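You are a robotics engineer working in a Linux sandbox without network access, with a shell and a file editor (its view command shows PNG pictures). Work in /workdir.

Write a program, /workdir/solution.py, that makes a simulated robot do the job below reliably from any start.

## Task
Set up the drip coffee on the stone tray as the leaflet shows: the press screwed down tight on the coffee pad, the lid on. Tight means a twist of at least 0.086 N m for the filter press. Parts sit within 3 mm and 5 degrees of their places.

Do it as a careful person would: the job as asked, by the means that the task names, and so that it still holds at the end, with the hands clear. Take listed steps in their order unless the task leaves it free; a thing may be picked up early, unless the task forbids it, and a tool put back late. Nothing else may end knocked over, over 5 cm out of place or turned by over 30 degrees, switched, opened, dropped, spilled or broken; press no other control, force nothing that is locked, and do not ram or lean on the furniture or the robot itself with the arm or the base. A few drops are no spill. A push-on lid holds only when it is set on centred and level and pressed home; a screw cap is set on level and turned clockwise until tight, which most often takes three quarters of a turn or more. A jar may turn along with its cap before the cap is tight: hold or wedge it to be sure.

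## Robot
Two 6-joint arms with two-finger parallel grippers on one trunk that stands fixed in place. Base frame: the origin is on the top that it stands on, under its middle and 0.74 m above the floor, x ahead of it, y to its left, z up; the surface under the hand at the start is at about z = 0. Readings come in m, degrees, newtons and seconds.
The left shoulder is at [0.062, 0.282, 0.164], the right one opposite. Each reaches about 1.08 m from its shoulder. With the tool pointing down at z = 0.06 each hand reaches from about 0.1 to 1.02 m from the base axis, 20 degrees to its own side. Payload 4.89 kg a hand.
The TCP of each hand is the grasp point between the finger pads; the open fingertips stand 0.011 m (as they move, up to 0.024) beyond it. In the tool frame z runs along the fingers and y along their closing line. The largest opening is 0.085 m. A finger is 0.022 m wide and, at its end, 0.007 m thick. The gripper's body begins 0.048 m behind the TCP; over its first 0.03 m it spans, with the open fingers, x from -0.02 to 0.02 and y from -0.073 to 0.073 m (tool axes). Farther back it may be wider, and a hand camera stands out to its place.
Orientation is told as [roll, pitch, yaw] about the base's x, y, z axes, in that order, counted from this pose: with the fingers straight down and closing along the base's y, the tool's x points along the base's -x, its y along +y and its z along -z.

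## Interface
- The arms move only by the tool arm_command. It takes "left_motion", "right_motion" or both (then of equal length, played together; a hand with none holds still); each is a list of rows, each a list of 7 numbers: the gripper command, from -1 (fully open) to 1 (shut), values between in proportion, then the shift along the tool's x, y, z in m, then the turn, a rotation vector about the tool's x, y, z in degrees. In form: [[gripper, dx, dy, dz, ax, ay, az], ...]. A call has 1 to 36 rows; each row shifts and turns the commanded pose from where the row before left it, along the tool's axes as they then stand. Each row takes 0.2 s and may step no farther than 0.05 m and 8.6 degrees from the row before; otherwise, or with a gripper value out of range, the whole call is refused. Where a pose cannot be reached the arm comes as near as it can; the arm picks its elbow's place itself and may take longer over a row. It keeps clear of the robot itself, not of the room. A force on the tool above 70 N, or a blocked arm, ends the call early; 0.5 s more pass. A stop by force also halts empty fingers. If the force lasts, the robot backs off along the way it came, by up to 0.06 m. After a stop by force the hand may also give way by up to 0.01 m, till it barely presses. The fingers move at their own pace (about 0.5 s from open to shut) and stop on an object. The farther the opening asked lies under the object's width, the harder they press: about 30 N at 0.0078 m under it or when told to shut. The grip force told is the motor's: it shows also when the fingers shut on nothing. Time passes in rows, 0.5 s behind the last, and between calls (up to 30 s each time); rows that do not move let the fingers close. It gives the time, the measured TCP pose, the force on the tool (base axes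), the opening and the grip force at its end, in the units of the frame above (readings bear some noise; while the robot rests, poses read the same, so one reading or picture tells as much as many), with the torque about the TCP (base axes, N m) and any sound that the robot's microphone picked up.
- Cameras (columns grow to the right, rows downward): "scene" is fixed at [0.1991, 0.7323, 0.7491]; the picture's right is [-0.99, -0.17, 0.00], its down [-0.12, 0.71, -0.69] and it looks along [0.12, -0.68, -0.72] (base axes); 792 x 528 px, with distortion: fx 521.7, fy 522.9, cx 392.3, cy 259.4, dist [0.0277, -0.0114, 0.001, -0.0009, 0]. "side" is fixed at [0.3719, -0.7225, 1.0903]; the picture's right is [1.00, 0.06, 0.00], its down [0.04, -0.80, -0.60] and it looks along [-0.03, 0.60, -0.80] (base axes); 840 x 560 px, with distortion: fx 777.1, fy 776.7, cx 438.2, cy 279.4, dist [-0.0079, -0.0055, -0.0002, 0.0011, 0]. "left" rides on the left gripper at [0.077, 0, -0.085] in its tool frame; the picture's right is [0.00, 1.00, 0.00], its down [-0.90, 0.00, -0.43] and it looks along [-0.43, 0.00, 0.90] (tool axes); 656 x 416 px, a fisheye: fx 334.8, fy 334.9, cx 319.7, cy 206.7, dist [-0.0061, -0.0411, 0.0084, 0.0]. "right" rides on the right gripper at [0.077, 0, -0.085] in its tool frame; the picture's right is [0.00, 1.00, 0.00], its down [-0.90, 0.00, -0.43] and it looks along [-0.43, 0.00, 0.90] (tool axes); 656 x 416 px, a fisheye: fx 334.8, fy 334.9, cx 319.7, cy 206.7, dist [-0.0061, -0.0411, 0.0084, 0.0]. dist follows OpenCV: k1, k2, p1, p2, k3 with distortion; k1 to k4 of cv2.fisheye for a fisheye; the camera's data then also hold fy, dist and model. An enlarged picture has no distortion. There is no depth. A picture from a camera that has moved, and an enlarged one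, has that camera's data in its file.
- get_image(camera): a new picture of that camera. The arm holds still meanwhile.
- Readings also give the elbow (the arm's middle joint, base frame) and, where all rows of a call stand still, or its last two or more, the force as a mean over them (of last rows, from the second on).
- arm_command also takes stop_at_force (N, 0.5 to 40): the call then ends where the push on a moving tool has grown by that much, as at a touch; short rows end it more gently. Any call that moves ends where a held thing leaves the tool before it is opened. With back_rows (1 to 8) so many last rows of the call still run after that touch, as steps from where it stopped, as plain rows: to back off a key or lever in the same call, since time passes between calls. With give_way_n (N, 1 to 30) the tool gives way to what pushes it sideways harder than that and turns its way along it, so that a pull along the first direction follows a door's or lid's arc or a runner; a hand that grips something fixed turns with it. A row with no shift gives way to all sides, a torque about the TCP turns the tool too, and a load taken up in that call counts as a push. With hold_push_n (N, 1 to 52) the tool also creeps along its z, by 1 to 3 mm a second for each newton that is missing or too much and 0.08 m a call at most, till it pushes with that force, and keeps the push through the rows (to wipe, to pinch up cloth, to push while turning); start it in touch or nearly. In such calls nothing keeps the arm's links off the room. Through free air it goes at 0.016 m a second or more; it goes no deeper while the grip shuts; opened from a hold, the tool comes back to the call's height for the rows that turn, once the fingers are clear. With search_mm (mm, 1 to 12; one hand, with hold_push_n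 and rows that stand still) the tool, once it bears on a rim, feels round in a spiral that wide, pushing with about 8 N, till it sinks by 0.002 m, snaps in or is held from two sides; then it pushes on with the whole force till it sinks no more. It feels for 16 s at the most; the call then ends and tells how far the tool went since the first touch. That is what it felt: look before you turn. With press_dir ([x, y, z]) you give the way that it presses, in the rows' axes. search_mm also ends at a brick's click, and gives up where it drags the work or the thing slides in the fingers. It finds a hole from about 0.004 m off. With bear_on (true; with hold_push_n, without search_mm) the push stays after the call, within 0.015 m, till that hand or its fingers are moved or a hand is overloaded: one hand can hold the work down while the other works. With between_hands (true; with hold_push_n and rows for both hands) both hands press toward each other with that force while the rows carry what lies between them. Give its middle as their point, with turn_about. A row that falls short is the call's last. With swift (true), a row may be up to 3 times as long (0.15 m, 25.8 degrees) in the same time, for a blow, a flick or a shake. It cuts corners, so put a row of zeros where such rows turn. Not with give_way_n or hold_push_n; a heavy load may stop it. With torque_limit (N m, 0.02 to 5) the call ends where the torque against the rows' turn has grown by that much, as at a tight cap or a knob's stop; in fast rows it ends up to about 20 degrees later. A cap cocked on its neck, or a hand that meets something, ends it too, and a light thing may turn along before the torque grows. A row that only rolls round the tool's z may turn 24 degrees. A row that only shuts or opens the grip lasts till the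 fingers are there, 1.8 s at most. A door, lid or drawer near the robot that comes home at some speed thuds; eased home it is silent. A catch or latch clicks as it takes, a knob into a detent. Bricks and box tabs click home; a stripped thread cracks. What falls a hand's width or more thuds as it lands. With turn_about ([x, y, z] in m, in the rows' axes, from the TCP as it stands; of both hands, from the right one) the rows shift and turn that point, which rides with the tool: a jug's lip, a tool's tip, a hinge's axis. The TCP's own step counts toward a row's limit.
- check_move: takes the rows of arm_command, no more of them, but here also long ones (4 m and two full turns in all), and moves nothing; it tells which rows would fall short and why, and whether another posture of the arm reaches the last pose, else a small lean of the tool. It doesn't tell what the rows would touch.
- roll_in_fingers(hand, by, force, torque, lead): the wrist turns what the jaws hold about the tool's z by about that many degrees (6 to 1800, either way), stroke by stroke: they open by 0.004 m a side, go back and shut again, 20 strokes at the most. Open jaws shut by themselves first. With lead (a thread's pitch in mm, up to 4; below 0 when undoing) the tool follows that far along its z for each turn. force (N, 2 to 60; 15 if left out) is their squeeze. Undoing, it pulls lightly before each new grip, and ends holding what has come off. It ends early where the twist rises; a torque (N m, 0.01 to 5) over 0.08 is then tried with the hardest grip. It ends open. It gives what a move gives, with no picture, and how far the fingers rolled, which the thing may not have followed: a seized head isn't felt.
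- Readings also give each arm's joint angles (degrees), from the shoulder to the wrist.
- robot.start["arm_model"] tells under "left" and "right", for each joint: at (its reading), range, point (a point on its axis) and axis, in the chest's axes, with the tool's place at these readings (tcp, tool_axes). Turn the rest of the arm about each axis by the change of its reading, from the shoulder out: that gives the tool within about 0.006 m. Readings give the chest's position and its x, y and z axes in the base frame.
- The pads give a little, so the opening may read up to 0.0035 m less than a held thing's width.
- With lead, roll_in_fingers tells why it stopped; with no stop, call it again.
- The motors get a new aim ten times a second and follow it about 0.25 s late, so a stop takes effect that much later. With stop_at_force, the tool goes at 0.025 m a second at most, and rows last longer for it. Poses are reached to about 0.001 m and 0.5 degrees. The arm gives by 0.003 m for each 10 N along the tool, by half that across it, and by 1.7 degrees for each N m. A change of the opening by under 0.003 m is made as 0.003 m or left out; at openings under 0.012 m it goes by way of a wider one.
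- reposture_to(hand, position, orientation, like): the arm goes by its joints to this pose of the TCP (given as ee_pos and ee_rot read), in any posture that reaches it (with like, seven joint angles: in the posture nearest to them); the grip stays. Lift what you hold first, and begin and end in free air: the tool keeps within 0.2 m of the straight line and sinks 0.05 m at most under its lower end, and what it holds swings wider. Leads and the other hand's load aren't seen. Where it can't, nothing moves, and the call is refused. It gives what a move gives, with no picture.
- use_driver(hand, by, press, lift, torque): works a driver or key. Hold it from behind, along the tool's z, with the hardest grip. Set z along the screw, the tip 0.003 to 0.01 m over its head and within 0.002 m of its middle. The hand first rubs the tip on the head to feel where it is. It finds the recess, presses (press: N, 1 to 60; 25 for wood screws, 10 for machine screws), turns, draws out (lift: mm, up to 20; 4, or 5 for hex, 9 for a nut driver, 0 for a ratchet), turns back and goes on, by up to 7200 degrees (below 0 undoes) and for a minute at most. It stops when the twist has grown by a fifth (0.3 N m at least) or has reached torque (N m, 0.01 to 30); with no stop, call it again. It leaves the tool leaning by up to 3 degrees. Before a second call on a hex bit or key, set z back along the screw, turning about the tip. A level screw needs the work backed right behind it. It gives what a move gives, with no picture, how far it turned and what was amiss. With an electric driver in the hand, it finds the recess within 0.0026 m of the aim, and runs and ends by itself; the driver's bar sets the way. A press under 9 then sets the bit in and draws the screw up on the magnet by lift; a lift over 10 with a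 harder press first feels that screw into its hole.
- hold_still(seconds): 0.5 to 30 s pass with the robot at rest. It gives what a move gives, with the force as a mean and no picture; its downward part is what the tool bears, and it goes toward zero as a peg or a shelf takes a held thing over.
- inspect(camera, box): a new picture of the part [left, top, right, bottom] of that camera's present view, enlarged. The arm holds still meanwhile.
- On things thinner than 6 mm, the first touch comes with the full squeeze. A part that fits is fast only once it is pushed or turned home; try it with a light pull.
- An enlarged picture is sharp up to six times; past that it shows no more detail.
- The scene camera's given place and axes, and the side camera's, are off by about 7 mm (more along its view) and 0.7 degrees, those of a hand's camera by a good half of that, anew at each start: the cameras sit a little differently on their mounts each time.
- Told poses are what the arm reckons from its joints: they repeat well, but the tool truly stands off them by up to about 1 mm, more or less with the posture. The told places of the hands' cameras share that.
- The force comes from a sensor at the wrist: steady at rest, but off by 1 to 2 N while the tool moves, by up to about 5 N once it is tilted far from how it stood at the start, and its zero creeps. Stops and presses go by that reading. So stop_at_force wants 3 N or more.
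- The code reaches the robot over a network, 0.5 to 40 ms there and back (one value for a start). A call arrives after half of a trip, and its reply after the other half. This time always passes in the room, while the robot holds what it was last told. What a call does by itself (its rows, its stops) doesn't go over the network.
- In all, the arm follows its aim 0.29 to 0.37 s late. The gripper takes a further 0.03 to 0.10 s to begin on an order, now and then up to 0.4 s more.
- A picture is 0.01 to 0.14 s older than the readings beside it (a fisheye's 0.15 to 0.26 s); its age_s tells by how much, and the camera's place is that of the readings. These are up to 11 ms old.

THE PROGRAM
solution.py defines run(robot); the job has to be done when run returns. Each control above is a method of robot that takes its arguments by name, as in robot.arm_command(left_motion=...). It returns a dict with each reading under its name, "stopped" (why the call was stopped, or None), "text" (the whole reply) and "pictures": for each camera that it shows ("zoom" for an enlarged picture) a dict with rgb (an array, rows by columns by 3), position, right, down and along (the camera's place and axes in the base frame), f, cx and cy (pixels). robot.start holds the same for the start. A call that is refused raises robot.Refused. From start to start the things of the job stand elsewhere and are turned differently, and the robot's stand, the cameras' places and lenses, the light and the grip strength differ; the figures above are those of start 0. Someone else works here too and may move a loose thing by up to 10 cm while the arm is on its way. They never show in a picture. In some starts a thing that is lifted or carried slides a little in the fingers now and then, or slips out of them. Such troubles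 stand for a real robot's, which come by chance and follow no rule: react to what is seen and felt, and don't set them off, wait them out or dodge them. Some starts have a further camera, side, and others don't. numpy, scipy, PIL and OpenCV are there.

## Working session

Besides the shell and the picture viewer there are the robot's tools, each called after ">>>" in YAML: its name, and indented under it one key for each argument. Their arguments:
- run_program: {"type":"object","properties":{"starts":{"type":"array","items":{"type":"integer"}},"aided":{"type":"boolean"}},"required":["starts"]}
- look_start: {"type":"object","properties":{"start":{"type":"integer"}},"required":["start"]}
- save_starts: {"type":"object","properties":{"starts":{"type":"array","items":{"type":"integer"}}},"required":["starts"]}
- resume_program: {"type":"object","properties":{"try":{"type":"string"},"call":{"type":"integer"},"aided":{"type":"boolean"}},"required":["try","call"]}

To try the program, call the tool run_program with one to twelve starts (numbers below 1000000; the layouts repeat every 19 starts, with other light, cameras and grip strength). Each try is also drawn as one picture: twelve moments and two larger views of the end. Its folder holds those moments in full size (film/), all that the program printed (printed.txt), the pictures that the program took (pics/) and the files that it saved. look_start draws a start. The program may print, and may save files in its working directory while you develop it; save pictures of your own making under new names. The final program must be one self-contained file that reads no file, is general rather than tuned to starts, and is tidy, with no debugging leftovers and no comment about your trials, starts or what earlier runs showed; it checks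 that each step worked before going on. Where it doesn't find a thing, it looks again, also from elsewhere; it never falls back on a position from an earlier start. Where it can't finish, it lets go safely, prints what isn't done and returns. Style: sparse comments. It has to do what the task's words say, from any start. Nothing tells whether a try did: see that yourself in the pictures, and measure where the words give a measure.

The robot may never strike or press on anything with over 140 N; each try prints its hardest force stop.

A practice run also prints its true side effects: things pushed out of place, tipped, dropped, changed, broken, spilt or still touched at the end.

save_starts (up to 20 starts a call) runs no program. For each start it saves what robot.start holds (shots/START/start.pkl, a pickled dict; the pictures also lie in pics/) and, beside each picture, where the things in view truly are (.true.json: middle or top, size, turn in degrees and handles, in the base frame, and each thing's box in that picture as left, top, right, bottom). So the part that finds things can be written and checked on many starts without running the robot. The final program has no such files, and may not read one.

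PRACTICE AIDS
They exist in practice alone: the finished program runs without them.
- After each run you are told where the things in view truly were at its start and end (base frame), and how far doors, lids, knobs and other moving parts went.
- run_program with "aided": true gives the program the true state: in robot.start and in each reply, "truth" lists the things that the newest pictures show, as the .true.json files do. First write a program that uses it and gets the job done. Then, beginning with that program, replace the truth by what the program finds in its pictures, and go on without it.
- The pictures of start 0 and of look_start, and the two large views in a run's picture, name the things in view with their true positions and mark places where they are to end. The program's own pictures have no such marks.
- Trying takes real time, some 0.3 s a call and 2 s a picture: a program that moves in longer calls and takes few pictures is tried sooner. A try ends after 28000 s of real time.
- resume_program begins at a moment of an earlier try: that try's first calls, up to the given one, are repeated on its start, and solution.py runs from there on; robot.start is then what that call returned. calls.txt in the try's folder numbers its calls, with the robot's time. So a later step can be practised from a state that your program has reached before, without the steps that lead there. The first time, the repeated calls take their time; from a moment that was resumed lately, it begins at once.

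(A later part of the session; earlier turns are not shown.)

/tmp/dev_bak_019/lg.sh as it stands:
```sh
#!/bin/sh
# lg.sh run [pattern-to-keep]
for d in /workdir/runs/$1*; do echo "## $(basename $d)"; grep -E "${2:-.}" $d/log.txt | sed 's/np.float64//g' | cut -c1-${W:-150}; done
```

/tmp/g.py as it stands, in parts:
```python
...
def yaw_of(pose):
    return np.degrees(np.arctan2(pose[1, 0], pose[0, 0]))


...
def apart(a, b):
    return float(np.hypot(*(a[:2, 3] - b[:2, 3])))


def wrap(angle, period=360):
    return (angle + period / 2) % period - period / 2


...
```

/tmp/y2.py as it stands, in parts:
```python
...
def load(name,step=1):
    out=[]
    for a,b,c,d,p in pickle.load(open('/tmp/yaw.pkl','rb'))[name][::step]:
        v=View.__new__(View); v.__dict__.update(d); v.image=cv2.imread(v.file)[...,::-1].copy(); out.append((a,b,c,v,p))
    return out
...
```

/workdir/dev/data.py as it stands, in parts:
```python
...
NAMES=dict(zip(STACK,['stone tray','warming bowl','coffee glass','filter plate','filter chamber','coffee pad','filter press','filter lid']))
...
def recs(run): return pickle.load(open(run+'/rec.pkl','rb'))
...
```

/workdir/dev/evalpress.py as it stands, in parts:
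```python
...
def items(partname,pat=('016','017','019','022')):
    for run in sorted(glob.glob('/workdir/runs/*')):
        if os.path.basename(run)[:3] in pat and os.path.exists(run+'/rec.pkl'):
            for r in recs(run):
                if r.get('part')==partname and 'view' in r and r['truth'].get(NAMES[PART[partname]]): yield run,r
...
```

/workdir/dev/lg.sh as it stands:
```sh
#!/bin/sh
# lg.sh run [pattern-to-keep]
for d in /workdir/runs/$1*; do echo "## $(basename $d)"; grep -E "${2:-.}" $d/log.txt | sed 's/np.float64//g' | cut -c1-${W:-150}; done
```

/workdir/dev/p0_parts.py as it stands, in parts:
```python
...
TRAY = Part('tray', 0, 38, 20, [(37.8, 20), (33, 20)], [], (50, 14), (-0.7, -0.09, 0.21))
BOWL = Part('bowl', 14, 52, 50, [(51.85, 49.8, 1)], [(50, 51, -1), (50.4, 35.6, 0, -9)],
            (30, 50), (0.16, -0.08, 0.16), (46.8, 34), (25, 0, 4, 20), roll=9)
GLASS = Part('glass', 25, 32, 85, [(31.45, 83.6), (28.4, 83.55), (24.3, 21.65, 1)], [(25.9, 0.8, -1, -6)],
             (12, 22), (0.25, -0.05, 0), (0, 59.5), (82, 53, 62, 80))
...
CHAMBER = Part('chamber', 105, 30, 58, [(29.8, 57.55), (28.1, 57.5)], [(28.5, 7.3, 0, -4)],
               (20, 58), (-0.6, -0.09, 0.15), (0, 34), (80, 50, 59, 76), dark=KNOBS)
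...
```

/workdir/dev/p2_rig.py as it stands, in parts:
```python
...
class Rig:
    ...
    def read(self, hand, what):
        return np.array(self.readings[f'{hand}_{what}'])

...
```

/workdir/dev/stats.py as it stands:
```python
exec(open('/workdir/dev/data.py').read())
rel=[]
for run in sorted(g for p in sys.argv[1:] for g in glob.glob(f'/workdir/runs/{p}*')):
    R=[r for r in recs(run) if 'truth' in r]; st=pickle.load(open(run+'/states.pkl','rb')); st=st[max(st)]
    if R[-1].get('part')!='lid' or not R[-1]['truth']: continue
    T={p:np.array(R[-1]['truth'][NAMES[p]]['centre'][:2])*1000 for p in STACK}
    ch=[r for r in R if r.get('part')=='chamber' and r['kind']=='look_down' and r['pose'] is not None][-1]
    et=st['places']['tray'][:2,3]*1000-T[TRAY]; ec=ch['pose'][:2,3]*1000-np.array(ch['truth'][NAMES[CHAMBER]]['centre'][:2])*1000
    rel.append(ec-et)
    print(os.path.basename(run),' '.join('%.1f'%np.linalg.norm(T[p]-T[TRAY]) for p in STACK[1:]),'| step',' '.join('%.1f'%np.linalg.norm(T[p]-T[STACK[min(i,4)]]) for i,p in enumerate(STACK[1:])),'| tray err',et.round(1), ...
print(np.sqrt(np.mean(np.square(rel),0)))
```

```bash
cd /workdir; for s in 214 215 216 220 221; do W=170 dev/lg.sh 025_start$s '.' | grep -B4 -A1 -m1 "TROUBLE"; done; python3 dev/stats.py 025; W=170 dev/lg.sh 025_start220 'look (look_down|set_down)|MOVED|====' | tail -32; W=300 dev/lg.sh 025 'SHORT|SOUND' | grep -v "^##"
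```

```text
[127  188.6] look approach l glass (103.8 -0.4 0.2 y0.0 t0.2) [0.52] true(104 -1 0 y94 t0)
[127  188.6] grasps glass 26 left (104.1 -0.5 78.0 y-30.0 t0.0) 
[130  193.0]    MOVED arm_command coffee glass [104, -1, 43] -> [158, 40, 43] t 0 y 94.0
[130  193.0]    STOP row 12 (left hand): touch [(14, 0.0968, [0.2, -0.3, 0.0], 0.0825)]
[130  193.0] pick_up TROUBLE the fingers met something on their way to the glass
[134  202.8] recover  
[203  281.9] grip l 0.0500 -> 0.0592 F34.6 f[ 0.2 -0.7  0. ] 
[207  287.2] look check_load l chamber (312.8 -239.4 83.7 y85.2 t0.1) [0.72] true(314 -239 83 y-95 t0)
[210  292.8]    STOP row 16 (left hand): the held thing left the tool [(35, 0.2254, [-0.4, -0.4, -0.5], 0.0485)]
[210  292.8]    SOUND ['heard: thud']
[210  292.8] bring TROUBLE the part slipped out of the left hand
[210  292.8] set_down TROUBLE the part slipped out of the left hand
[158  226.2] look approach l plate (246.0 554.8 -0.2 y-0.0 t0.3) [0.83] true(246 554 0 y-138 t0)
[158  226.2] grasps plate 27 left (274.9 583.8 34.9 y-45.0 t0.0) 
[161  232.3]    MOVED arm_command filter plate [246, 554, 9] -> [295, 614, 9] t 0 y -139.0
[163  233.4] look take_hold l plate None [0.05] true(295 614 0 y-139 t0)
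[163  233.4] pick_up TROUBLE the plate is not between the fingers
[168  247.0] recover  
[ 93  139.4] look approach l bowl (346.5 373.6 0.2 y-0.0 t0.1) [0.5] true(347 373 0 y138 t0)
[ 93  139.4] grasps bowl 69 left (390.4 398.9 57.9 y120.0 t9.0) 
[ 96  144.6]    MOVED arm_command warming bowl [347, 373, 25] -> [290, 418, 25] t 0 y 139.0
[ 98  145.6] look take_hold l bowl None [0.06] true(290 418 0 y139 t0)
[ 98  145.6] pick_up TROUBLE the bowl is not between the fingers
[103  158.1] recover  
[ 98  143.2] look take_hold l bowl (538.2 359.7 -0.3 y-0.0 t0.1) [0.48] true(537 360 0 y167 t0)
[ 99  144.4]    MOVED arm_command warming bowl [537, 360, 25] -> [539, 360, 26] t 1 y 166.0
[ 99  144.4] grip l 0.0000 -> 0.0039 F30.8 f[ 0.   0.2 -0.5] 
[101  147.6]    STOP row 7 (left hand): the held thing left the tool [(10, 0.1313, [0.2, 0.0, -0.6], 0.0)]
[101  147.6] pick_up TROUBLE the part slipped out of the left hand
[105  155.9] recover  
025_start214 1.0 1.4 1.4 1.4 1.4 1.4 1.0 | step 1.0 1.0 0.0 0.0 0.0 0.0 1.0 | tray err [-0.2  1.2] ch err [0.9 1.2] seen off [0.1 0.9]
025_start215 1.0 1.0 1.0 1.0 1.4 1.0 0.0 | step 1.0 1.4 0.0 0.0 1.0 0.0 1.0 | tray err [-0.7 -0.7] ch err [-0.  -0.6] seen off [-0.3  0.1]
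025_start216 1.4 1.0 0.0 1.0 1.4 1.0 1.0 | step 1.4 1.0 1.0 1.0 1.0 0.0 0.0 | tray err [1.  0.3] ch err [1.2 0.9] seen off [1.1 0.6]
025_start217 1.0 0.0 0.0 1.0 1.0 1.0 0.0 | step 1.0 1.0 0.0 1.0 2.0 0.0 1.0 | tray err [-0.1  0. ] ch err [0.2 0.3] seen off [-0.8  0.3]
025_start218 1.0 1.0 1.4 1.4 2.2 1.4 1.0 | step 1.0 1.4 1.0 0.0 1.0 0.0 1.0 | tray err [-0.7 -0.3] ch err [-0.3 -0.5] seen off [-0.6  0.8]
025_start219 1.0 1.0 1.0 1.4 1.0 1.4 1.0 | step 1.0 2.0 0.0 1.0 2.2 0.0 1.0 | tray err [-1.1 -0.6] ch err [-0.6 -0.9] seen off [-0.5  0.7]
025_start220 1.4 2.2 1.0 0.0 0.0 0.0 1.0 | step 1.4 1.0 1.4 1.0 0.0 0.0 1.0 | tray err [-0.8  0.6] ch err [-0.2  0.5] seen off [ 0.6 -0.1]
025_start221 1.0 1.0 1.0 1.0 0.0 1.0 1.0 | step 1.0 0.0 0.0 0.0 1.0 0.0 1.4 | tray err [0.3 0.3] ch err [ 0.2 -0.3] seen off [-1.1 -0.6]
[0.5639 0.3507]
## 025_start220
[ 88  127.3] ==== add bowl
[ 96  144.6]    MOVED arm_command warming bowl [347, 373, 25] -> [290, 418, 25] t 0 y 139.0
[103  158.1] ==== add bowl
[137  205.0] look set_down l tray (351.3 162.6 -0.4 y89.0 t0.2) [0.99] true(352 162 0 y89 t0)
[148  219.3] look look_down l bowl (350.2 162.2 13.9 y89.0 t0.2) [0.33] true(351 162 14 y103 t0)
[148  219.3] ==== add glass
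[169  247.2] look set_down l bowl (350.0 162.5 14.0 y89.0 t0.1) [0.41] true(351 162 14 y103 t0)
[180  262.5] look look_down l glass (350.2 162.6 25.2 y89.0 t0.2) [0.77] true(351 162 25 y-140 t0)
[180  262.5] ==== add plate
[202  293.5] look set_down l glass (350.0 162.8 24.7 y89.0 t0.2) [0.74] true(351 162 25 y-140 t0)
[213  307.8] look look_down l plate (350.4 162.4 103.0 y89.0 t0.2) [0.77] true(351 162 103 y139 t0)
[213  307.8] ==== add chamber
[242  345.4] look set_down l plate (350.4 162.7 102.7 y89.0 t0.3) [0.75] true(351 162 103 y139 t0)
[253  360.3] look look_down l chamber (351.2 162.3 105.1 y89.2 t0.1) [0.75] true(352 162 105 y-91 t0)
[253  360.3] ==== add pad
[275  388.2] look set_down l chamber (351.2 162.2 104.6 y88.6 t0.1) [0.62] true(352 162 105 y-91 t0)
[281  397.9]    MOVED arm_command coffee pad [352, 161, 162] -> [352, 162, 123] t 0 y -118.0
[286  402.3] look look_down l pad (352.4 161.5 111.7 y89.0 t2.0) [0.7] true(352 162 115 y-118 t0)
[286  402.3] ==== add press
[312  438.0] look set_down l chamber (351.4 162.4 104.6 y88.7 t0.2) [0.56] true(352 162 105 y-91 t0)
[323  453.5] look look_down l press (351.2 162.7 132.0 y168.6 t1.1) [0.98] true(352 162 132 y169 t0)
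[323  453.5] ==== screw_press 
[327  455.9] look look_down l chamber (351.1 162.6 104.7 y88.7 t0.2) [0.55] true(352 162 105 y-91 t0)
[339  483.8] look look_down l press (351.6 163.2 131.8 y-10.7 t0.8) [0.98] true(352 163 132 y169 t0)
[390  568.1] ==== straighten 
[398  584.3] look look_down l chamber (351.6 164.4 104.5 y89.1 t0.3) [0.52] true(352 163 105 y-91 t0)
[418  616.4] look look_down l chamber (351.8 162.5 104.6 y88.2 t0.1) [0.59] true(352 162 105 y-91 t0)
[418  616.4] ==== add lid
[438  643.9] look set_down l chamber (351.3 162.6 104.6 y88.2 t0.4) [0.6] true(352 162 105 y-91 t0)
[449  658.6] look look_down l lid (351.4 162.0 156.9 y89.0 t0.3) [0.99] true(352 161 157 y107 t0)
[210  292.8]    SOUND ['heard: thud']
[367  541.4]    SHORT 18 (-38.0 207.0 616.3 y-80.0 t0.0) (-40.6 199.2 616.5 y-79.0 t0.1) time_s: 541.4 | left_ee_pos: [-0.0407, 0.1995, 0.6165] | left_ee_rot: [0.1, 0.1, -79.0] | left_wrist_force: [0.1, -0.6, 0.1] | left_torque: [0.1, -0.02, -0.01] | left_gripper_width: 0.0339 | left_grip_force: 0.0
```

```bash
cd /workdir && grep -h SHORT runs/025*/log.txt | cut -c330-; grep -l SHORT runs/025*/log.txt; grep -h -B3 -A6 SHORT runs/025*/log.txt | cut -c1-160
```

```text
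-21.0, 0.0, 61.6, 40.5, 90.1, 2.1] | left_elbow: [0.03, 0.5701, 0.561] | right_ee_pos: [0.3498, 0.0784, 0.1461] | right_ee_rot: [-0.2, -81.8, 87.9] | right_wrist_force: [-3.2, -3.8, 0.0] | right_torque: [0.06, -0.02, -0.42] | right_gripper_width: 0.0851 | right_grip_force: 0.2 | right_joint angles: [22.2, 42.7, 0.0, 132.0, 245.5, 25.7, -17.4] | right_elbow: [0.324, -0.3049, 0.476] | left joints allow a turn about the tool's z of: [170.0, -170.0] | chest position: [-0.0003, -0.0, 0.1639] | ches
runs/025_start217/log.txt
[360  530.0]    rest [(0.09, [0.3, 0.6, 0.8]), (-0.47, [-2.9, -4.2, -0.2])]
[362  532.2]    rest [(0.47, [0.4, 1.2, 0.6]), (-0.86, [-3.5, -3.9, 0.2])]
[364  535.9] turn_press  
[367  541.4]    SHORT 18 (-38.0 207.0 616.3 y-80.0 t0.0) (-40.6 199.2 616.5 y-79.0 t0.1) time_s: 541.4 | left_ee_pos: [-0.0407, 0.1995, 0.6165] | left_ee_rot: [
[367  541.4] bring TROUBLE the left arm stopped: it fell short
[368  544.6] screw_press  cpu3.3
[368  544.6] ==== straighten 
[375  560.1] look look_down l chamber (350.0 86.6 104.7 y98.5 t0.2) [0.57] true(350 87 105 y99 t0)
[375  560.1] look look_inside l press (350.2 86.6 129.2 y84.8 t0.2) [0.97] true(350 87 129 y85 t0)
[375  560.1] grasps chamber 20 left (350.3 86.6 157.8 y-81.5 t0.0) 
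```

>>> run_program:
  starts: [222,223,224,225,226,227,228,229,230,231,232,233]
  aided: true

```text
start 222: the program ran to its end; ended at 634 s after 435 calls; force stops 0; side effects: none; picture: runs/026_start222/film.png
truly, at the start (base frame, m): stone tray middle [0.359, 0.166, 0.01], turned 3.0 degrees; warming bowl middle [0.468, 0.486, 0.025], turned -62.0 degrees; coffee glass middle [0.488, 0.018, 0.043], turned 122.0 degrees; filter plate middle [0.29, 0.351, 0.009], turned -21.0 degrees; filter chamber middle [0.411, -0.156, 0.029], turned 85.0 degrees; coffee pad middle [0.113, 0.242, 0.007], turned 52.0 degrees; filter lid middle [0.38, -0.035, 0.019], turned 137.0 degrees; filter press middle [0.195, 0.155, 0.023], turned -34.0 degrees; leaflet middle [0.652, 0.107, 0.133], turned -90.0 degrees
truly, at the end (base frame, m): stone tray middle [0.359, 0.166, 0.01], turned 3.0 degrees; warming bowl middle [0.359, 0.166, 0.039], turned -123.0 degrees; coffee glass middle [0.36, 0.167, 0.068], turned 118.0 degrees; filter plate middle [0.36, 0.167, 0.112], turned -58.0 degrees; filter chamber middle [0.36, 0.167, 0.134], turned 4.0 degrees; coffee pad middle [0.36, 0.167, 0.122], turned 34.0 degrees; filter lid middle [0.361, 0.167, 0.175], turned 161.0 degrees; filter press middle [0.36, 0.167, 0.152], turned -62.0 degrees
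the drip coffee is set up

start 223: the program ran to its end; ended at 628 s after 423 calls; force stops 0; side effects: none; picture: runs/026_start223/film.png
truly, at the start (base frame, m): stone tray middle [0.381, 0.138, 0.01], turned -124.0 degrees; warming bowl middle [0.394, 0.359, 0.025], turned -59.0 degrees; coffee glass middle [0.331, -0.099, 0.043], turned -150.0 degrees; filter plate middle [0.193, 0.004, 0.009], turned -87.0 degrees; filter chamber middle [0.295, -0.255, 0.029], turned -61.0 degrees; coffee pad middle [0.198, 0.359, 0.007], turned -39.0 degrees; filter lid middle [0.057, -0.097, 0.019], turned -163.0 degrees; filter press middle [0.428, -0.087, 0.023], turned 151.0 degrees; leaflet middle [0.609, 0.124, 0.133], turned -90.0 degrees
truly, at the end (base frame, m): stone tray middle [0.381, 0.138, 0.01], turned -124.0 degrees; warming bowl middle [0.382, 0.137, 0.039], turned -83.0 degrees; coffee glass middle [0.381, 0.138, 0.068], turned -115.0 degrees; filter plate middle [0.381, 0.137, 0.112], turned -50.0 degrees; filter chamber middle [0.381, 0.137, 0.134], turned 56.0 degrees; coffee pad middle [0.381, 0.137, 0.122], turned -63.0 degrees; filter lid middle [0.382, 0.137, 0.175], turned 173.0 degrees; filter press middle [0.381, 0.137, 0.152], turned 170.0 degrees
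the drip coffee is set up

start 224: the program ran to its end; ended at 630 s after 428 calls; force stops 0; side effects: none; picture: runs/026_start224/film.png
truly, at the start (base frame, m): stone tray middle [0.365, 0.006, 0.01], turned -173.0 degrees; warming bowl middle [0.356, 0.24, 0.025], turned -82.0 degrees; coffee glass middle [0.325, -0.198, 0.043], turned 42.0 degrees; filter plate middle [0.138, 0.248, 0.009], turned -25.0 degrees; filter chamber middle [0.163, -0.134, 0.029], turned 99.0 degrees; coffee pad middle [0.267, 0.133, 0.007], turned -1.0 degrees; filter lid middle [0.485, -0.241, 0.019], turned -96.0 degrees; filter press middle [0.139, 0.008, 0.023], turned 164.0 degrees; leaflet middle [0.634, 0.04, 0.133], turned -87.0 degrees
truly, at the end (base frame, m): stone tray middle [0.365, 0.006, 0.01], turned -173.0 degrees; warming bowl middle [0.365, 0.007, 0.039], turned -95.0 degrees; coffee glass middle [0.365, 0.007, 0.068], turned 53.0 degrees; filter plate middle [0.365, 0.007, 0.112], turned -60.0 degrees; filter chamber middle [0.365, 0.007, 0.134], turned -171.0 degrees; coffee pad middle [0.366, 0.006, 0.122], turned -17.0 degrees; filter lid middle [0.366, 0.007, 0.175], turned -87.0 degrees; filter press middle [0.365, 0.007, 0.152], turned 146.0 degrees
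the drip coffee is set up

start 225: the program ran to its end; ended at 612 s after 421 calls; force stops 0; side effects: none; picture: runs/026_start225/film.png
truly, at the start (base frame, m): stone tray middle [0.355, -0.123, 0.01], turned -11.0 degrees; warming bowl middle [0.138, 0.233, 0.025], turned 10.0 degrees; coffee glass middle [0.114, -0.119, 0.043], turned -60.0 degrees; filter plate middle [0.164, 0.038, 0.009], turned 104.0 degrees; filter chamber middle [0.208, -0.325, 0.029], turned 73.0 degrees; coffee pad middle [0.422, -0.268, 0.007], turned 116.0 degrees; filter lid middle [0.419, -0.398, 0.019], turned 176.0 degrees; filter press middle [0.298, -0.382, 0.023], turned 66.0 degrees; leaflet middle [0.619, -0.17, 0.133], turned -92.0 degrees
truly, at the end (base frame, m): stone tray middle [0.355, -0.123, 0.01], turned -11.0 degrees; warming bowl middle [0.355, -0.123, 0.039], turned -1.0 degrees; coffee glass middle [0.355, -0.123, 0.068], turned -32.0 degrees; filter plate middle [0.355, -0.124, 0.112], turned 115.0 degrees; filter chamber middle [0.355, -0.123, 0.134], turned 169.0 degrees; coffee pad middle [0.355, -0.123, 0.122], turned 125.0 degrees; filter lid middle [0.356, -0.123, 0.175], turned -135.0 degrees; filter press middle [0.355, -0.123, 0.152], turned 86.0 degrees
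the drip coffee is set up

start 226: the program ran to its end; ended at 615 s after 430 calls; force stops 0; side effects: none; picture: runs/026_start226/film.png
truly, at the start (base frame, m): stone tray middle [0.328, 0.123, 0.01], turned -89.0 degrees; warming bowl middle [0.332, 0.363, 0.025], turned 87.0 degrees; coffee glass middle [0.153, 0.183, 0.043], turned -157.0 degrees; filter plate middle [0.246, 0.542, 0.009], turned 46.0 degrees; filter chamber middle [0.356, -0.132, 0.029], turned 146.0 degrees; coffee pad middle [0.173, 0.345, 0.007], turned -156.0 degrees; filter lid middle [0.246, -0.11, 0.019], turned -90.0 degrees; filter press middle [0.472, 0.153, 0.023], turned -28.0 degrees; leaflet middle [0.637, 0.185, 0.133], turned -94.0 degrees
truly, at the end (base frame, m): stone tray middle [0.328, 0.123, 0.01], turned -89.0 degrees; warming bowl middle [0.327, 0.123, 0.039], turned 60.0 degrees; coffee glass middle [0.329, 0.123, 0.068], turned -151.0 degrees; filter plate middle [0.329, 0.124, 0.112], turned -54.0 degrees; filter chamber middle [0.329, 0.124, 0.134], turned 92.0 degrees; coffee pad middle [0.328, 0.124, 0.122], turned -160.0 degrees; filter lid middle [0.328, 0.124, 0.175], turned -80.0 degrees; filter press middle [0.329, 0.124, 0.152], turned -30.0 degrees
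the drip coffee is set up

start 227: the program ran to its end; ended at 674 s after 462 calls; force stops 0; side effects: none; picture: runs/026_start227/film.png
truly, at the start (base frame, m): stone tray middle [0.341, 0.186, 0.01], turned -90.0 degrees; warming bowl middle [0.176, 0.251, 0.025], turned 146.0 degrees; coffee glass middle [0.401, -0.097, 0.043], turned -17.0 degrees; filter plate middle [0.372, 0.502, 0.009], turned 72.0 degrees; filter chamber middle [0.15, 0.084, 0.029], turned -32.0 degrees; coffee pad middle [0.462, 0.21, 0.007], turned 162.0 degrees; filter lid middle [0.29, -0.128, 0.019], turned -115.0 degrees; filter press middle [0.3, -0.028, 0.023], turned 35.0 degrees; leaflet middle [0.639, 0.223, 0.133], turned -93.0 degrees
truly, at the end (base frame, m): stone tray middle [0.341, 0.186, 0.01], turned -90.0 degrees; warming bowl middle [0.341, 0.186, 0.039], turned 156.0 degrees; coffee glass middle [0.34, 0.186, 0.068], turned 7.0 degrees; filter plate middle [0.34, 0.186, 0.112], turned 14.0 degrees; filter chamber middle [0.34, 0.186, 0.134], turned 91.0 degrees; coffee pad middle [0.339, 0.185, 0.122], turned 151.0 degrees; filter lid middle [0.34, 0.187, 0.175], turned -84.0 degrees; filter press middle [0.34, 0.186, 0.152], turned 70.0 degrees
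the bowl is not between the fingers
the drip coffee is set up

start 228: the program ran to its end; ended at 684 s after 469 calls; force stops 0; side effects: none; picture: runs/026_start228/film.png
truly, at the start (base frame, m): stone tray middle [0.213, 0.08, 0.01], turned 52.0 degrees; warming bowl middle [0.424, 0.288, 0.025], turned 91.0 degrees; coffee glass middle [0.403, 0.163, 0.043], turned 165.0 degrees; filter plate middle [0.258, 0.375, 0.009], turned -59.0 degrees; filter chamber middle [0.391, -0.226, 0.029], turned 102.0 degrees; coffee pad middle [0.216, 0.248, 0.007], turned 104.0 degrees; filter lid middle [0.445, -0.023, 0.019], turned 79.0 degrees; filter press middle [0.294, -0.122, 0.023], turned -50.0 degrees; leaflet middle [0.634, 0.166, 0.133], turned -94.0 degrees
truly, at the end (base frame, m): stone tray middle [0.213, 0.08, 0.01], turned 52.0 degrees; warming bowl middle [0.213, 0.08, 0.039], turned 47.0 degrees; coffee glass middle [0.212, 0.08, 0.068], turned 137.0 degrees; filter plate middle [0.212, 0.08, 0.112], turned -65.0 degrees; filter chamber middle [0.212, 0.08, 0.134], turned -127.0 degrees; coffee pad middle [0.212, 0.08, 0.122], turned 86.0 degrees; filter lid middle [0.212, 0.081, 0.175], turned 118.0 degrees; filter press middle [0.212, 0.08, 0.152], turned -29.0 degrees
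the plate is not between the fingers
the drip coffee is set up

start 229: the program ran to its end; ended at 672 s after 451 calls; force stops 0; side effects: none; picture: runs/026_start229/film.png
truly, at the start (base frame, m): stone tray middle [0.285, 0.03, 0.01], turned -90.0 degrees; warming bowl middle [0.332, 0.284, 0.025], turned 47.0 degrees; coffee glass middle [0.328, -0.161, 0.043], turned -36.0 degrees; filter plate middle [0.056, 0.171, 0.009], turned 104.0 degrees; filter chamber middle [0.232, -0.304, 0.029], turned -9.0 degrees; coffee pad middle [0.172, 0.186, 0.007], turned 52.0 degrees; filter lid middle [0.14, 0.029, 0.019], turned -135.0 degrees; filter press middle [0.405, 0.013, 0.023], turned 90.0 degrees; leaflet middle [0.589, 0.066, 0.133], turned -88.0 degrees
truly, at the end (base frame, m): stone tray middle [0.285, 0.03, 0.01], turned -90.0 degrees; warming bowl middle [0.285, 0.031, 0.039], turned 28.0 degrees; coffee glass middle [0.284, 0.03, 0.068], turned -26.0 degrees; filter plate middle [0.285, 0.03, 0.112], turned 112.0 degrees; filter chamber middle [0.284, 0.03, 0.134], turned 91.0 degrees; coffee pad middle [0.286, 0.031, 0.122], turned 47.0 degrees; filter lid middle [0.285, 0.031, 0.175], turned -145.0 degrees; filter press middle [0.284, 0.03, 0.152], turned 107.0 degrees
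the bowl is not between the fingers
the drip coffee is set up

start 230: the program ran to its end; ended at 591 s after 418 calls; force stops 0; side effects: none; picture: runs/026_start230/film.png
truly, at the start (base frame, m): stone tray middle [0.247, 0.211, 0.01], turned 104.0 degrees; warming bowl middle [0.423, 0.323, 0.025], turned -97.0 degrees; coffee glass middle [0.273, -0.034, 0.043], turned -45.0 degrees; filter plate middle [0.234, 0.415, 0.009], turned 167.0 degrees; filter chamber middle [0.4, -0.206, 0.029], turned 104.0 degrees; coffee pad middle [0.453, 0.197, 0.007], turned -114.0 degrees; filter lid middle [0.444, 0.102, 0.019], turned 157.0 degrees; filter press middle [0.367, -0.112, 0.023], turned -172.0 degrees; leaflet middle [0.624, 0.13, 0.133], turned -90.0 degrees
truly, at the end (base frame, m): stone tray middle [0.247, 0.211, 0.01], turned 104.0 degrees; warming bowl middle [0.247, 0.211, 0.039], turned 110.0 degrees; coffee glass middle [0.247, 0.21, 0.068], turned -30.0 degrees; filter plate middle [0.247, 0.21, 0.112], turned 165.0 degrees; filter chamber middle [0.246, 0.21, 0.134], turned 103.0 degrees; coffee pad middle [0.246, 0.209, 0.122], turned -93.0 degrees; filter lid middle [0.247, 0.21, 0.175], turned 161.0 degrees; filter press middle [0.246, 0.21, 0.152], turned -140.0 degrees
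the drip coffee is set up

start 231: the program ran to its end; ended at 767 s after 526 calls; force stops 0; side effects: none; picture: runs/026_start231/film.png
truly, at the start (base frame, m): stone tray middle [0.335, 0.016, 0.01], turned -78.0 degrees; warming bowl middle [0.354, 0.246, 0.025], turned -109.0 degrees; coffee glass middle [0.143, -0.063, 0.043], turned -176.0 degrees; filter plate middle [0.441, 0.407, 0.009], turned -102.0 degrees; filter chamber middle [0.268, -0.229, 0.029], turned -110.0 degrees; coffee pad middle [0.481, -0.066, 0.007], turned -73.0 degrees; filter lid middle [0.466, -0.147, 0.019], turned 83.0 degrees; filter press middle [0.193, 0.058, 0.023], turned 46.0 degrees; leaflet middle [0.635, 0.014, 0.133], turned -92.0 degrees
truly, at the end (base frame, m): stone tray middle [0.335, 0.016, 0.01], turned -78.0 degrees; warming bowl middle [0.336, 0.015, 0.039], turned -128.0 degrees; coffee glass middle [0.335, 0.018, 0.068], turned -115.0 degrees; filter plate middle [0.335, 0.018, 0.112], turned -160.0 degrees; filter chamber middle [0.335, 0.017, 0.134], turned -78.0 degrees; coffee pad middle [0.335, 0.017, 0.122], turned -78.0 degrees; filter lid middle [0.336, 0.017, 0.175], turned 81.0 degrees; filter press middle [0.335, 0.017, 0.152], turned 59.0 degrees
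the part slipped out of the left hand
the drip coffee is set up

start 232: the program ran to its end; ended at 612 s after 417 calls; force stops 0; side effects: none; picture: runs/026_start232/film.png
truly, at the start (base frame, m): stone tray middle [0.216, 0.091, 0.01], turned 96.0 degrees; warming bowl middle [0.442, 0.229, 0.025], turned -80.0 degrees; coffee glass middle [0.25, -0.195, 0.043], turned -110.0 degrees; filter plate middle [0.289, 0.357, 0.009], turned -92.0 degrees; filter chamber middle [0.475, -0.357, 0.029], turned -6.0 degrees; coffee pad middle [0.379, -0.142, 0.007], turned -75.0 degrees; filter lid middle [0.174, -0.312, 0.019], turned 131.0 degrees; filter press middle [0.068, -0.121, 0.023], turned 147.0 degrees; leaflet middle [0.635, -0.019, 0.133], turned -85.0 degrees
truly, at the end (base frame, m): stone tray middle [0.216, 0.091, 0.01], turned 96.0 degrees; warming bowl middle [0.217, 0.091, 0.039], turned -125.0 degrees; coffee glass middle [0.217, 0.092, 0.068], turned -96.0 degrees; filter plate middle [0.217, 0.092, 0.112], turned -141.0 degrees; filter chamber middle [0.217, 0.091, 0.134], turned 95.0 degrees; coffee pad middle [0.217, 0.092, 0.122], turned -43.0 degrees; filter lid middle [0.217, 0.091, 0.175], turned 167.0 degrees; filter press middle [0.217, 0.091, 0.152], turned 133.0 degrees
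the drip coffee is set up

start 233: the program ran to its end; ended at 721 s after 491 calls; force stops 0; side effects: none; picture: runs/026_start233/film.png
truly, at the start (base frame, m): stone tray middle [0.079, 0.156, 0.01], turned -8.0 degrees; warming bowl middle [0.262, 0.298, 0.025], turned -100.0 degrees; coffee glass middle [0.104, -0.001, 0.043], turned 94.0 degrees; filter plate middle [0.264, 0.086, 0.009], turned 154.0 degrees; filter chamber middle [0.066, -0.138, 0.029], turned -20.0 degrees; coffee pad middle [0.369, -0.025, 0.007], turned 39.0 degrees; filter lid middle [0.223, -0.19, 0.019], turned 72.0 degrees; filter press middle [0.192, -0.031, 0.023], turned -75.0 degrees; leaflet middle [0.542, 0.111, 0.133], turned -93.0 degrees
truly, at the end (base frame, m): stone tray middle [0.079, 0.156, 0.01], turned -8.0 degrees; warming bowl middle [0.078, 0.157, 0.039], turned 175.0 degrees; coffee glass middle [0.078, 0.156, 0.068], turned 100.0 degrees; filter plate middle [0.078, 0.156, 0.112], turned 115.0 degrees; filter chamber middle [0.078, 0.156, 0.134], turned -8.0 degrees; coffee pad middle [0.078, 0.156, 0.122], turned 59.0 degrees; filter lid middle [0.078, 0.156, 0.175], turned 93.0 degrees; filter press middle [0.078, 0.156, 0.152], turned -51.0 degrees
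the part slipped out of the right hand
the part slipped out of the left hand
the drip coffee is set up
```

```bash
cd /workdir; python3 dev/stats.py 026 | cut -c1-150; W=170 dev/lg.sh 026_start231 'look (look_down|set_down)|MOVED|====|TROUBLE|STOP|rest|grip . 0.05' | tail -52
```

```text
026_start222 0.0 1.4 1.4 1.4 1.4 1.4 2.2 | step 0.0 1.4 0.0 0.0 0.0 0.0 1.0 | tray err [-0.2  1.2] ch err [-0.3  0.8] seen off [0.9 0.6]
026_start223 1.4 0.0 1.0 1.0 1.0 1.0 1.4 | step 1.4 1.4 1.0 0.0 0.0 0.0 1.0 | tray err [0.5 0.4] ch err [1.  1.3] seen off [ 0.5 -0.1]
026_start224 1.0 1.0 1.0 1.0 1.0 1.0 1.4 | step 1.0 0.0 0.0 0.0 1.4 0.0 1.0 | tray err [-0.3  0.5] ch err [-0.5 -0.3] seen off [-0.2  0.2]
026_start225 0.0 0.0 1.0 0.0 0.0 0.0 1.0 | step 0.0 0.0 1.0 1.0 0.0 0.0 1.0 | tray err [-0.1 -0.4] ch err [-0.  -0.3] seen off [0.1 0.1]
026_start226 1.0 1.0 1.4 1.4 1.0 1.4 1.0 | step 1.0 2.0 1.0 0.0 1.0 0.0 1.0 | tray err [0.1 0.6] ch err [-0.3  0.6] seen off [0.6 0.1]
026_start227 0.0 1.0 1.0 1.0 2.2 1.0 1.4 | step 0.0 1.0 0.0 0.0 1.4 0.0 1.0 | tray err [-1.   0.3] ch err [-1.4 -0.1] seen off [-1.5 -0.5]
026_start228 0.0 1.0 1.0 1.0 1.0 1.0 1.4 | step 0.0 1.0 0.0 0.0 0.0 0.0 1.0 | tray err [-0.4  1. ] ch err [0.1 1. ] seen off [-0.5  0. ]
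026_start229 1.0 1.0 0.0 1.0 1.4 1.0 1.0 | step 1.0 1.4 1.0 1.0 2.2 0.0 1.4 | tray err [-1.2  0. ] ch err [-0.7 -0.2] seen off [-0.6 -0.2]
026_start230 0.0 1.0 1.0 1.4 2.2 1.4 1.0 | step 0.0 1.0 0.0 1.0 1.0 0.0 1.0 | tray err [-0.9 -0.1] ch err [-1.3 -0.9] seen off [-1.3 -0.8]
026_start231 1.4 2.0 2.0 1.0 1.0 1.0 1.4 | step 1.4 3.2 0.0 1.0 0.0 0.0 1.0 | tray err [0.2 0.5] ch err [0.6 0.8] seen off [0.4 1.3]
026_start232 1.0 1.4 1.4 1.0 1.4 1.0 1.0 | step 1.0 1.0 0.0 1.0 1.0 0.0 0.0 | tray err [0.2 0.1] ch err [-0.3  0.8] seen off [0.5 0.7]
026_start233 1.4 1.0 1.0 1.0 1.0 1.0 1.0 | step 1.4 1.0 0.0 0.0 0.0 0.0 0.0 | tray err [-0.6 -0.1] ch err [ 0.1 -0.5] seen off [-0.3 -0.4]
[0.4134 0.5374]
## 026_start231
[ 88  127.1] ==== add bowl
[110  160.5] look set_down l tray (335.2 16.4 -0.4 y-77.5 t0.4) [0.98] true(335 16 0 y-78 t0)
[115  168.9]    STOP row 13 (left hand): touch [(13, 0.0722, [0.7, -0.5, -1.2], 0.0039)]
[121  174.2] look look_down l bowl (335.4 15.9 14.1 y-77.5 t0.3) [0.46] true(335 15 14 y-128 t0)
[121  174.2] ==== add glass
[133  187.0] grip l 0.0530 -> 0.0623 F20.1 f[0.2 0.4 1. ] 
[135  190.7]    STOP row 9 (left hand): the held thing left the tool [(10, 0.1743, [-0.2, -0.7, 0.2], 0.0529)]
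[135  190.7] pick_up TROUBLE the part slipped out of the left hand
[139  197.5] ==== add glass
[162  249.3]    MOVED arm_command coffee glass [207, 244, 50] -> [196, 240, 43] t 0 y -93.0
[181  280.6]    MOVED arm_command coffee glass [196, 240, 43] -> [169, 316, 43] t 0 y -93.0
[231  353.2] grip r 0.0530 -> 0.0621 F19.3 f[-0.6 -0.9  2. ] 
[240  365.6] look set_down r bowl (335.3 16.1 14.2 y-77.5 t0.1) [0.48] true(335 15 14 y-128 t0)
[245  375.2]    STOP row 19 (right hand): touch [(19, 0.1034, [0.0, -0.1, 0.8], 0.0621)]
[251  380.5] look look_down r glass (335.4 16.4 25.3 y-77.5 t0.0) [0.76] true(336 16 25 y-114 t0)
[251  380.5] ==== add plate
[274  417.8] look set_down l glass (335.9 16.6 25.1 y-77.5 t0.2) [0.73] true(336 16 25 y-114 t0)
[280  428.0]    MOVED arm_command filter plate [337, 16, 114] -> [337, 16, 112] t 0 y -160.0
[285  432.1] look look_down l plate (336.9 16.6 102.8 y-77.5 t0.1) [0.77] true(337 16 103 y-160 t0)
[285  432.1] ==== add chamber
[305  455.2] grip l 0.0500 -> 0.0591 F19.2 f[0.1 0.2 0. ] 
[313  466.4] look set_down l plate (336.7 16.5 102.8 y-77.5 t0.3) [0.74] true(337 16 103 y-160 t0)
[318  475.2]    STOP row 15 (left hand): touch [(15, 0.1583, [-0.3, 0.2, 0.6], 0.0591)]
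[324  480.5] look look_down l chamber (336.1 16.2 105.0 y-77.8 t0.1) [0.68] true(336 16 105 y-77 t0)
[324  480.5] ==== add pad
[346  508.1] look set_down l chamber (334.6 16.0 104.8 y-77.5 t0.9) [0.58] true(336 16 105 y-77 t0)
[352  517.5]    MOVED arm_command coffee pad [336, 16, 163] -> [336, 16, 123] t 0 y -77.0
[357  521.8] look look_down l pad (335.8 15.9 114.7 y-78.0 t2.9) [0.66] true(336 16 115 y-77 t0)
[357  521.8] ==== add press
[383  551.6] look set_down l chamber (335.8 16.9 104.6 y-77.6 t0.6) [0.57] true(336 16 105 y-77 t0)
[391  564.1]    STOP row 18 (left hand): touch [(18, 0.1954, [-0.4, -1.2, 0.6], 0.0069)]
[397  569.6] look look_down l press (335.9 16.1 132.3 y-118.7 t0.6) [0.96] true(336 15 132 y62 t0)
[397  569.6] ==== screw_press 
[401  571.9] look look_down l chamber (334.7 16.0 104.5 y-77.6 t1.5) [0.54] true(336 15 105 y-77 t0)
[409  592.0] grip r 0.0500 -> 0.0589 F23.7 f[-0.3  2.1  0.4] 
[413  597.5] look look_down l press (336.2 16.3 132.0 y62.0 t0.5) [0.97] true(336 16 132 y62 t0)
[456  665.5]    STOP row 12 (left hand): the torque grew by the amount asked [(15, 0.1895, [0.6, -0.9, 0.4], 0.0071)]
[458  667.5]    rest [(0.26, [0.9, -1.7, -0.4]), (-0.05, [-0.9, 3.3, -0.4])]
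[464  679.2] ==== straighten 
[471  691.9] look look_down l chamber (336.4 16.1 104.6 y-73.3 t0.5) [0.57] true(336 15 105 y-73 t0)
[482  704.2] grip l 0.0500 -> 0.0591 F19.8 f[ 0.  -1.3  1.1] 
[483  712.0]    MOVED arm_command coffee glass [336, 16, 68] -> [335, 18, 68] t 0 y -115.0
[483  712.0]    MOVED arm_command filter plate [336, 16, 112] -> [335, 18, 112] t 0 y -160.0
[483  712.0]    MOVED arm_command filter chamber [336, 15, 134] -> [335, 17, 134] t 0 y -78.0
[483  712.0]    MOVED arm_command coffee pad [336, 15, 122] -> [335, 18, 122] t 0 y -78.0
[483  712.0]    MOVED arm_command filter press [336, 15, 152] -> [335, 17, 152] t 0 y 59.0
[490  720.5] look look_down l chamber (335.6 17.8 104.7 y-78.4 t0.2) [0.6] true(335 17 105 y-78 t0)
[490  720.5] ==== add lid
[510  744.7] look set_down l chamber (335.2 17.7 104.5 y-78.4 t0.1) [0.59] true(335 17 105 y-78 t0)
[515  753.6]    STOP row 16 (left hand): touch [(16, 0.207, [-0.1, -0.8, 1.4], 0.0177)]
[521  758.7] look look_down l lid (335.5 18.0 156.7 y-78.0 t0.1) [0.96] true(336 17 157 y81 t0)
```

```bash
cd /workdir && cat > /tmp/g1.py <<'E'
exec(open('/workdir/dev/data.py').read())
for run in sorted(g for p in sys.argv[1:] for g in glob.glob(f'/workdir/runs/{p}*')):
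    R=[r for r in recs(run) if r.get('truth') and 'view' in r]; S=pickle.load(open(run+'/states.pkl','rb')); tray=S[max(S)]['places']['tray']
    n0=min(n for n,s in S.items() if len(s['stacked'])==7); n1=min(n for n,s in S.items() if s['tight'])
    ch=[r for r in R if r['part']=='chamber' and r['kind']=='look_down' and r['pose'] is not None and r['view']['pic']>n0]
    def T(r,p,q=TRAY): return tuple(int(x) for x in np.round((np.array(r['truth'][NAMES[p]]['centre'][:2])-r['truth'][NAMES[q]]['centre'][:2])*1000))
    a=[r for r in ch if r['view']['pic']>n1][0]
    print(run[-3:],'bowl',T(ch[0],BOWL),T(R[-1],BOWL),'glass',T(ch[0],GLASS),T(a,GLASS),T(R[-1],GLASS),'ch',T(ch[0],CHAMBER),T(a,CHAMBER),T(R[-1],CHAMBER),'seen %.1f yaw %.0f'%(apart(a['pose'],tray)*1000,wrap(yaw_of(a['pose'])-yaw_of(tray),180)))
E
python3 /tmp/g1.py 025 026 | sed 's/, /,/g'
```

```text
214 bowl (0,1) (0,1) glass (-1,1) (-1,1) (-1,1) ch (0,1) (0,1) (-1,1) seen 1.1 yaw -2
215 bowl (0,0) (0,-1) glass (0,0) (0,0) (-1,0) ch (1,-1) (2,-2) (-1,0) seen 2.2 yaw -1
216 bowl (1,0) (1,1) glass (1,1) (1,2) (1,0) ch (1,2) (0,4) (1,0) seen 4.3 yaw -3
217 bowl (-1,0) (0,-1) glass (0,-1) (0,-1) (0,0) ch (0,-1) (0,0) (-1,0) seen 0.5 yaw 11
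218 bowl (0,-1) (0,-1) glass (0,0) (0,-1) (-1,0) ch (1,0) (0,-1) (-1,1) seen 1.6 yaw 1
219 bowl (0,-1) (0,-1) glass (0,0) (1,0) (0,1) ch (0,0) (0,-1) (-1,1) seen 1.0 yaw 1
220 bowl (-1,0) (-1,-1) glass (-1,0) (-1,0) (-2,-1) ch (0,0) (0,1) (0,0) seen 1.8 yaw 0
221 bowl (-1,0) (-1,0) glass (-1,1) (-1,2) (-1,0) ch (-1,2) (0,1) (-1,0) seen 0.9 yaw -2
222 bowl (0,0) (0,0) glass (1,1) (1,0) (1,1) ch (1,1) (2,0) (1,1) seen 1.4 yaw -1
223 bowl (1,-1) (1,-1) glass (0,0) (1,-1) (0,0) ch (1,0) (2,0) (0,-1) seen 2.3 yaw 1
224 bowl (-1,1) (0,1) glass (-1,1) (0,1) (0,1) ch (0,0) (1,1) (0,1) seen 1.0 yaw -2
225 bowl (0,0) (0,0) glass (0,-1) (0,-1) (0,0) ch (0,-1) (0,-2) (0,0) seen 2.1 yaw -0
226 bowl (0,0) (-1,0) glass (0,0) (0,0) (1,0) ch (1,1) (1,0) (1,1) seen 1.2 yaw 0
227 bowl (0,0) (0,0) glass (0,0) (0,0) (-1,0) ch (1,1) (0,0) (-1,0) seen 0.3 yaw -0
228 bowl (0,0) (0,0) glass (0,0) (0,0) (-1,0) ch (0,1) (-1,0) (-1,0) seen 0.4 yaw 1
229 bowl (0,1) (0,1) glass (0,1) (0,1) (-1,0) ch (0,0) (-2,-1) (-1,0) seen 1.3 yaw -1
230 bowl (0,0) (0,0) glass (1,0) (1,0) (0,-1) ch (0,-1) (0,0) (-1,-1) seen 0.2 yaw -1
231 bowl (0,-1) (1,-1) glass (1,0) (1,0) (0,2) ch (1,-1) (1,-1) (0,1) seen 1.3 yaw 5
232 bowl (0,0) (1,0) glass (0,-1) (1,0) (1,1) ch (0,0) (0,1) (1,0) seen 1.6 yaw -1
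233 bowl (-1,1) (-1,1) glass (-1,0) (-1,0) (-1,0) ch (0,1) (-1,0) (-1,0) seen 1.2 yaw 3
```

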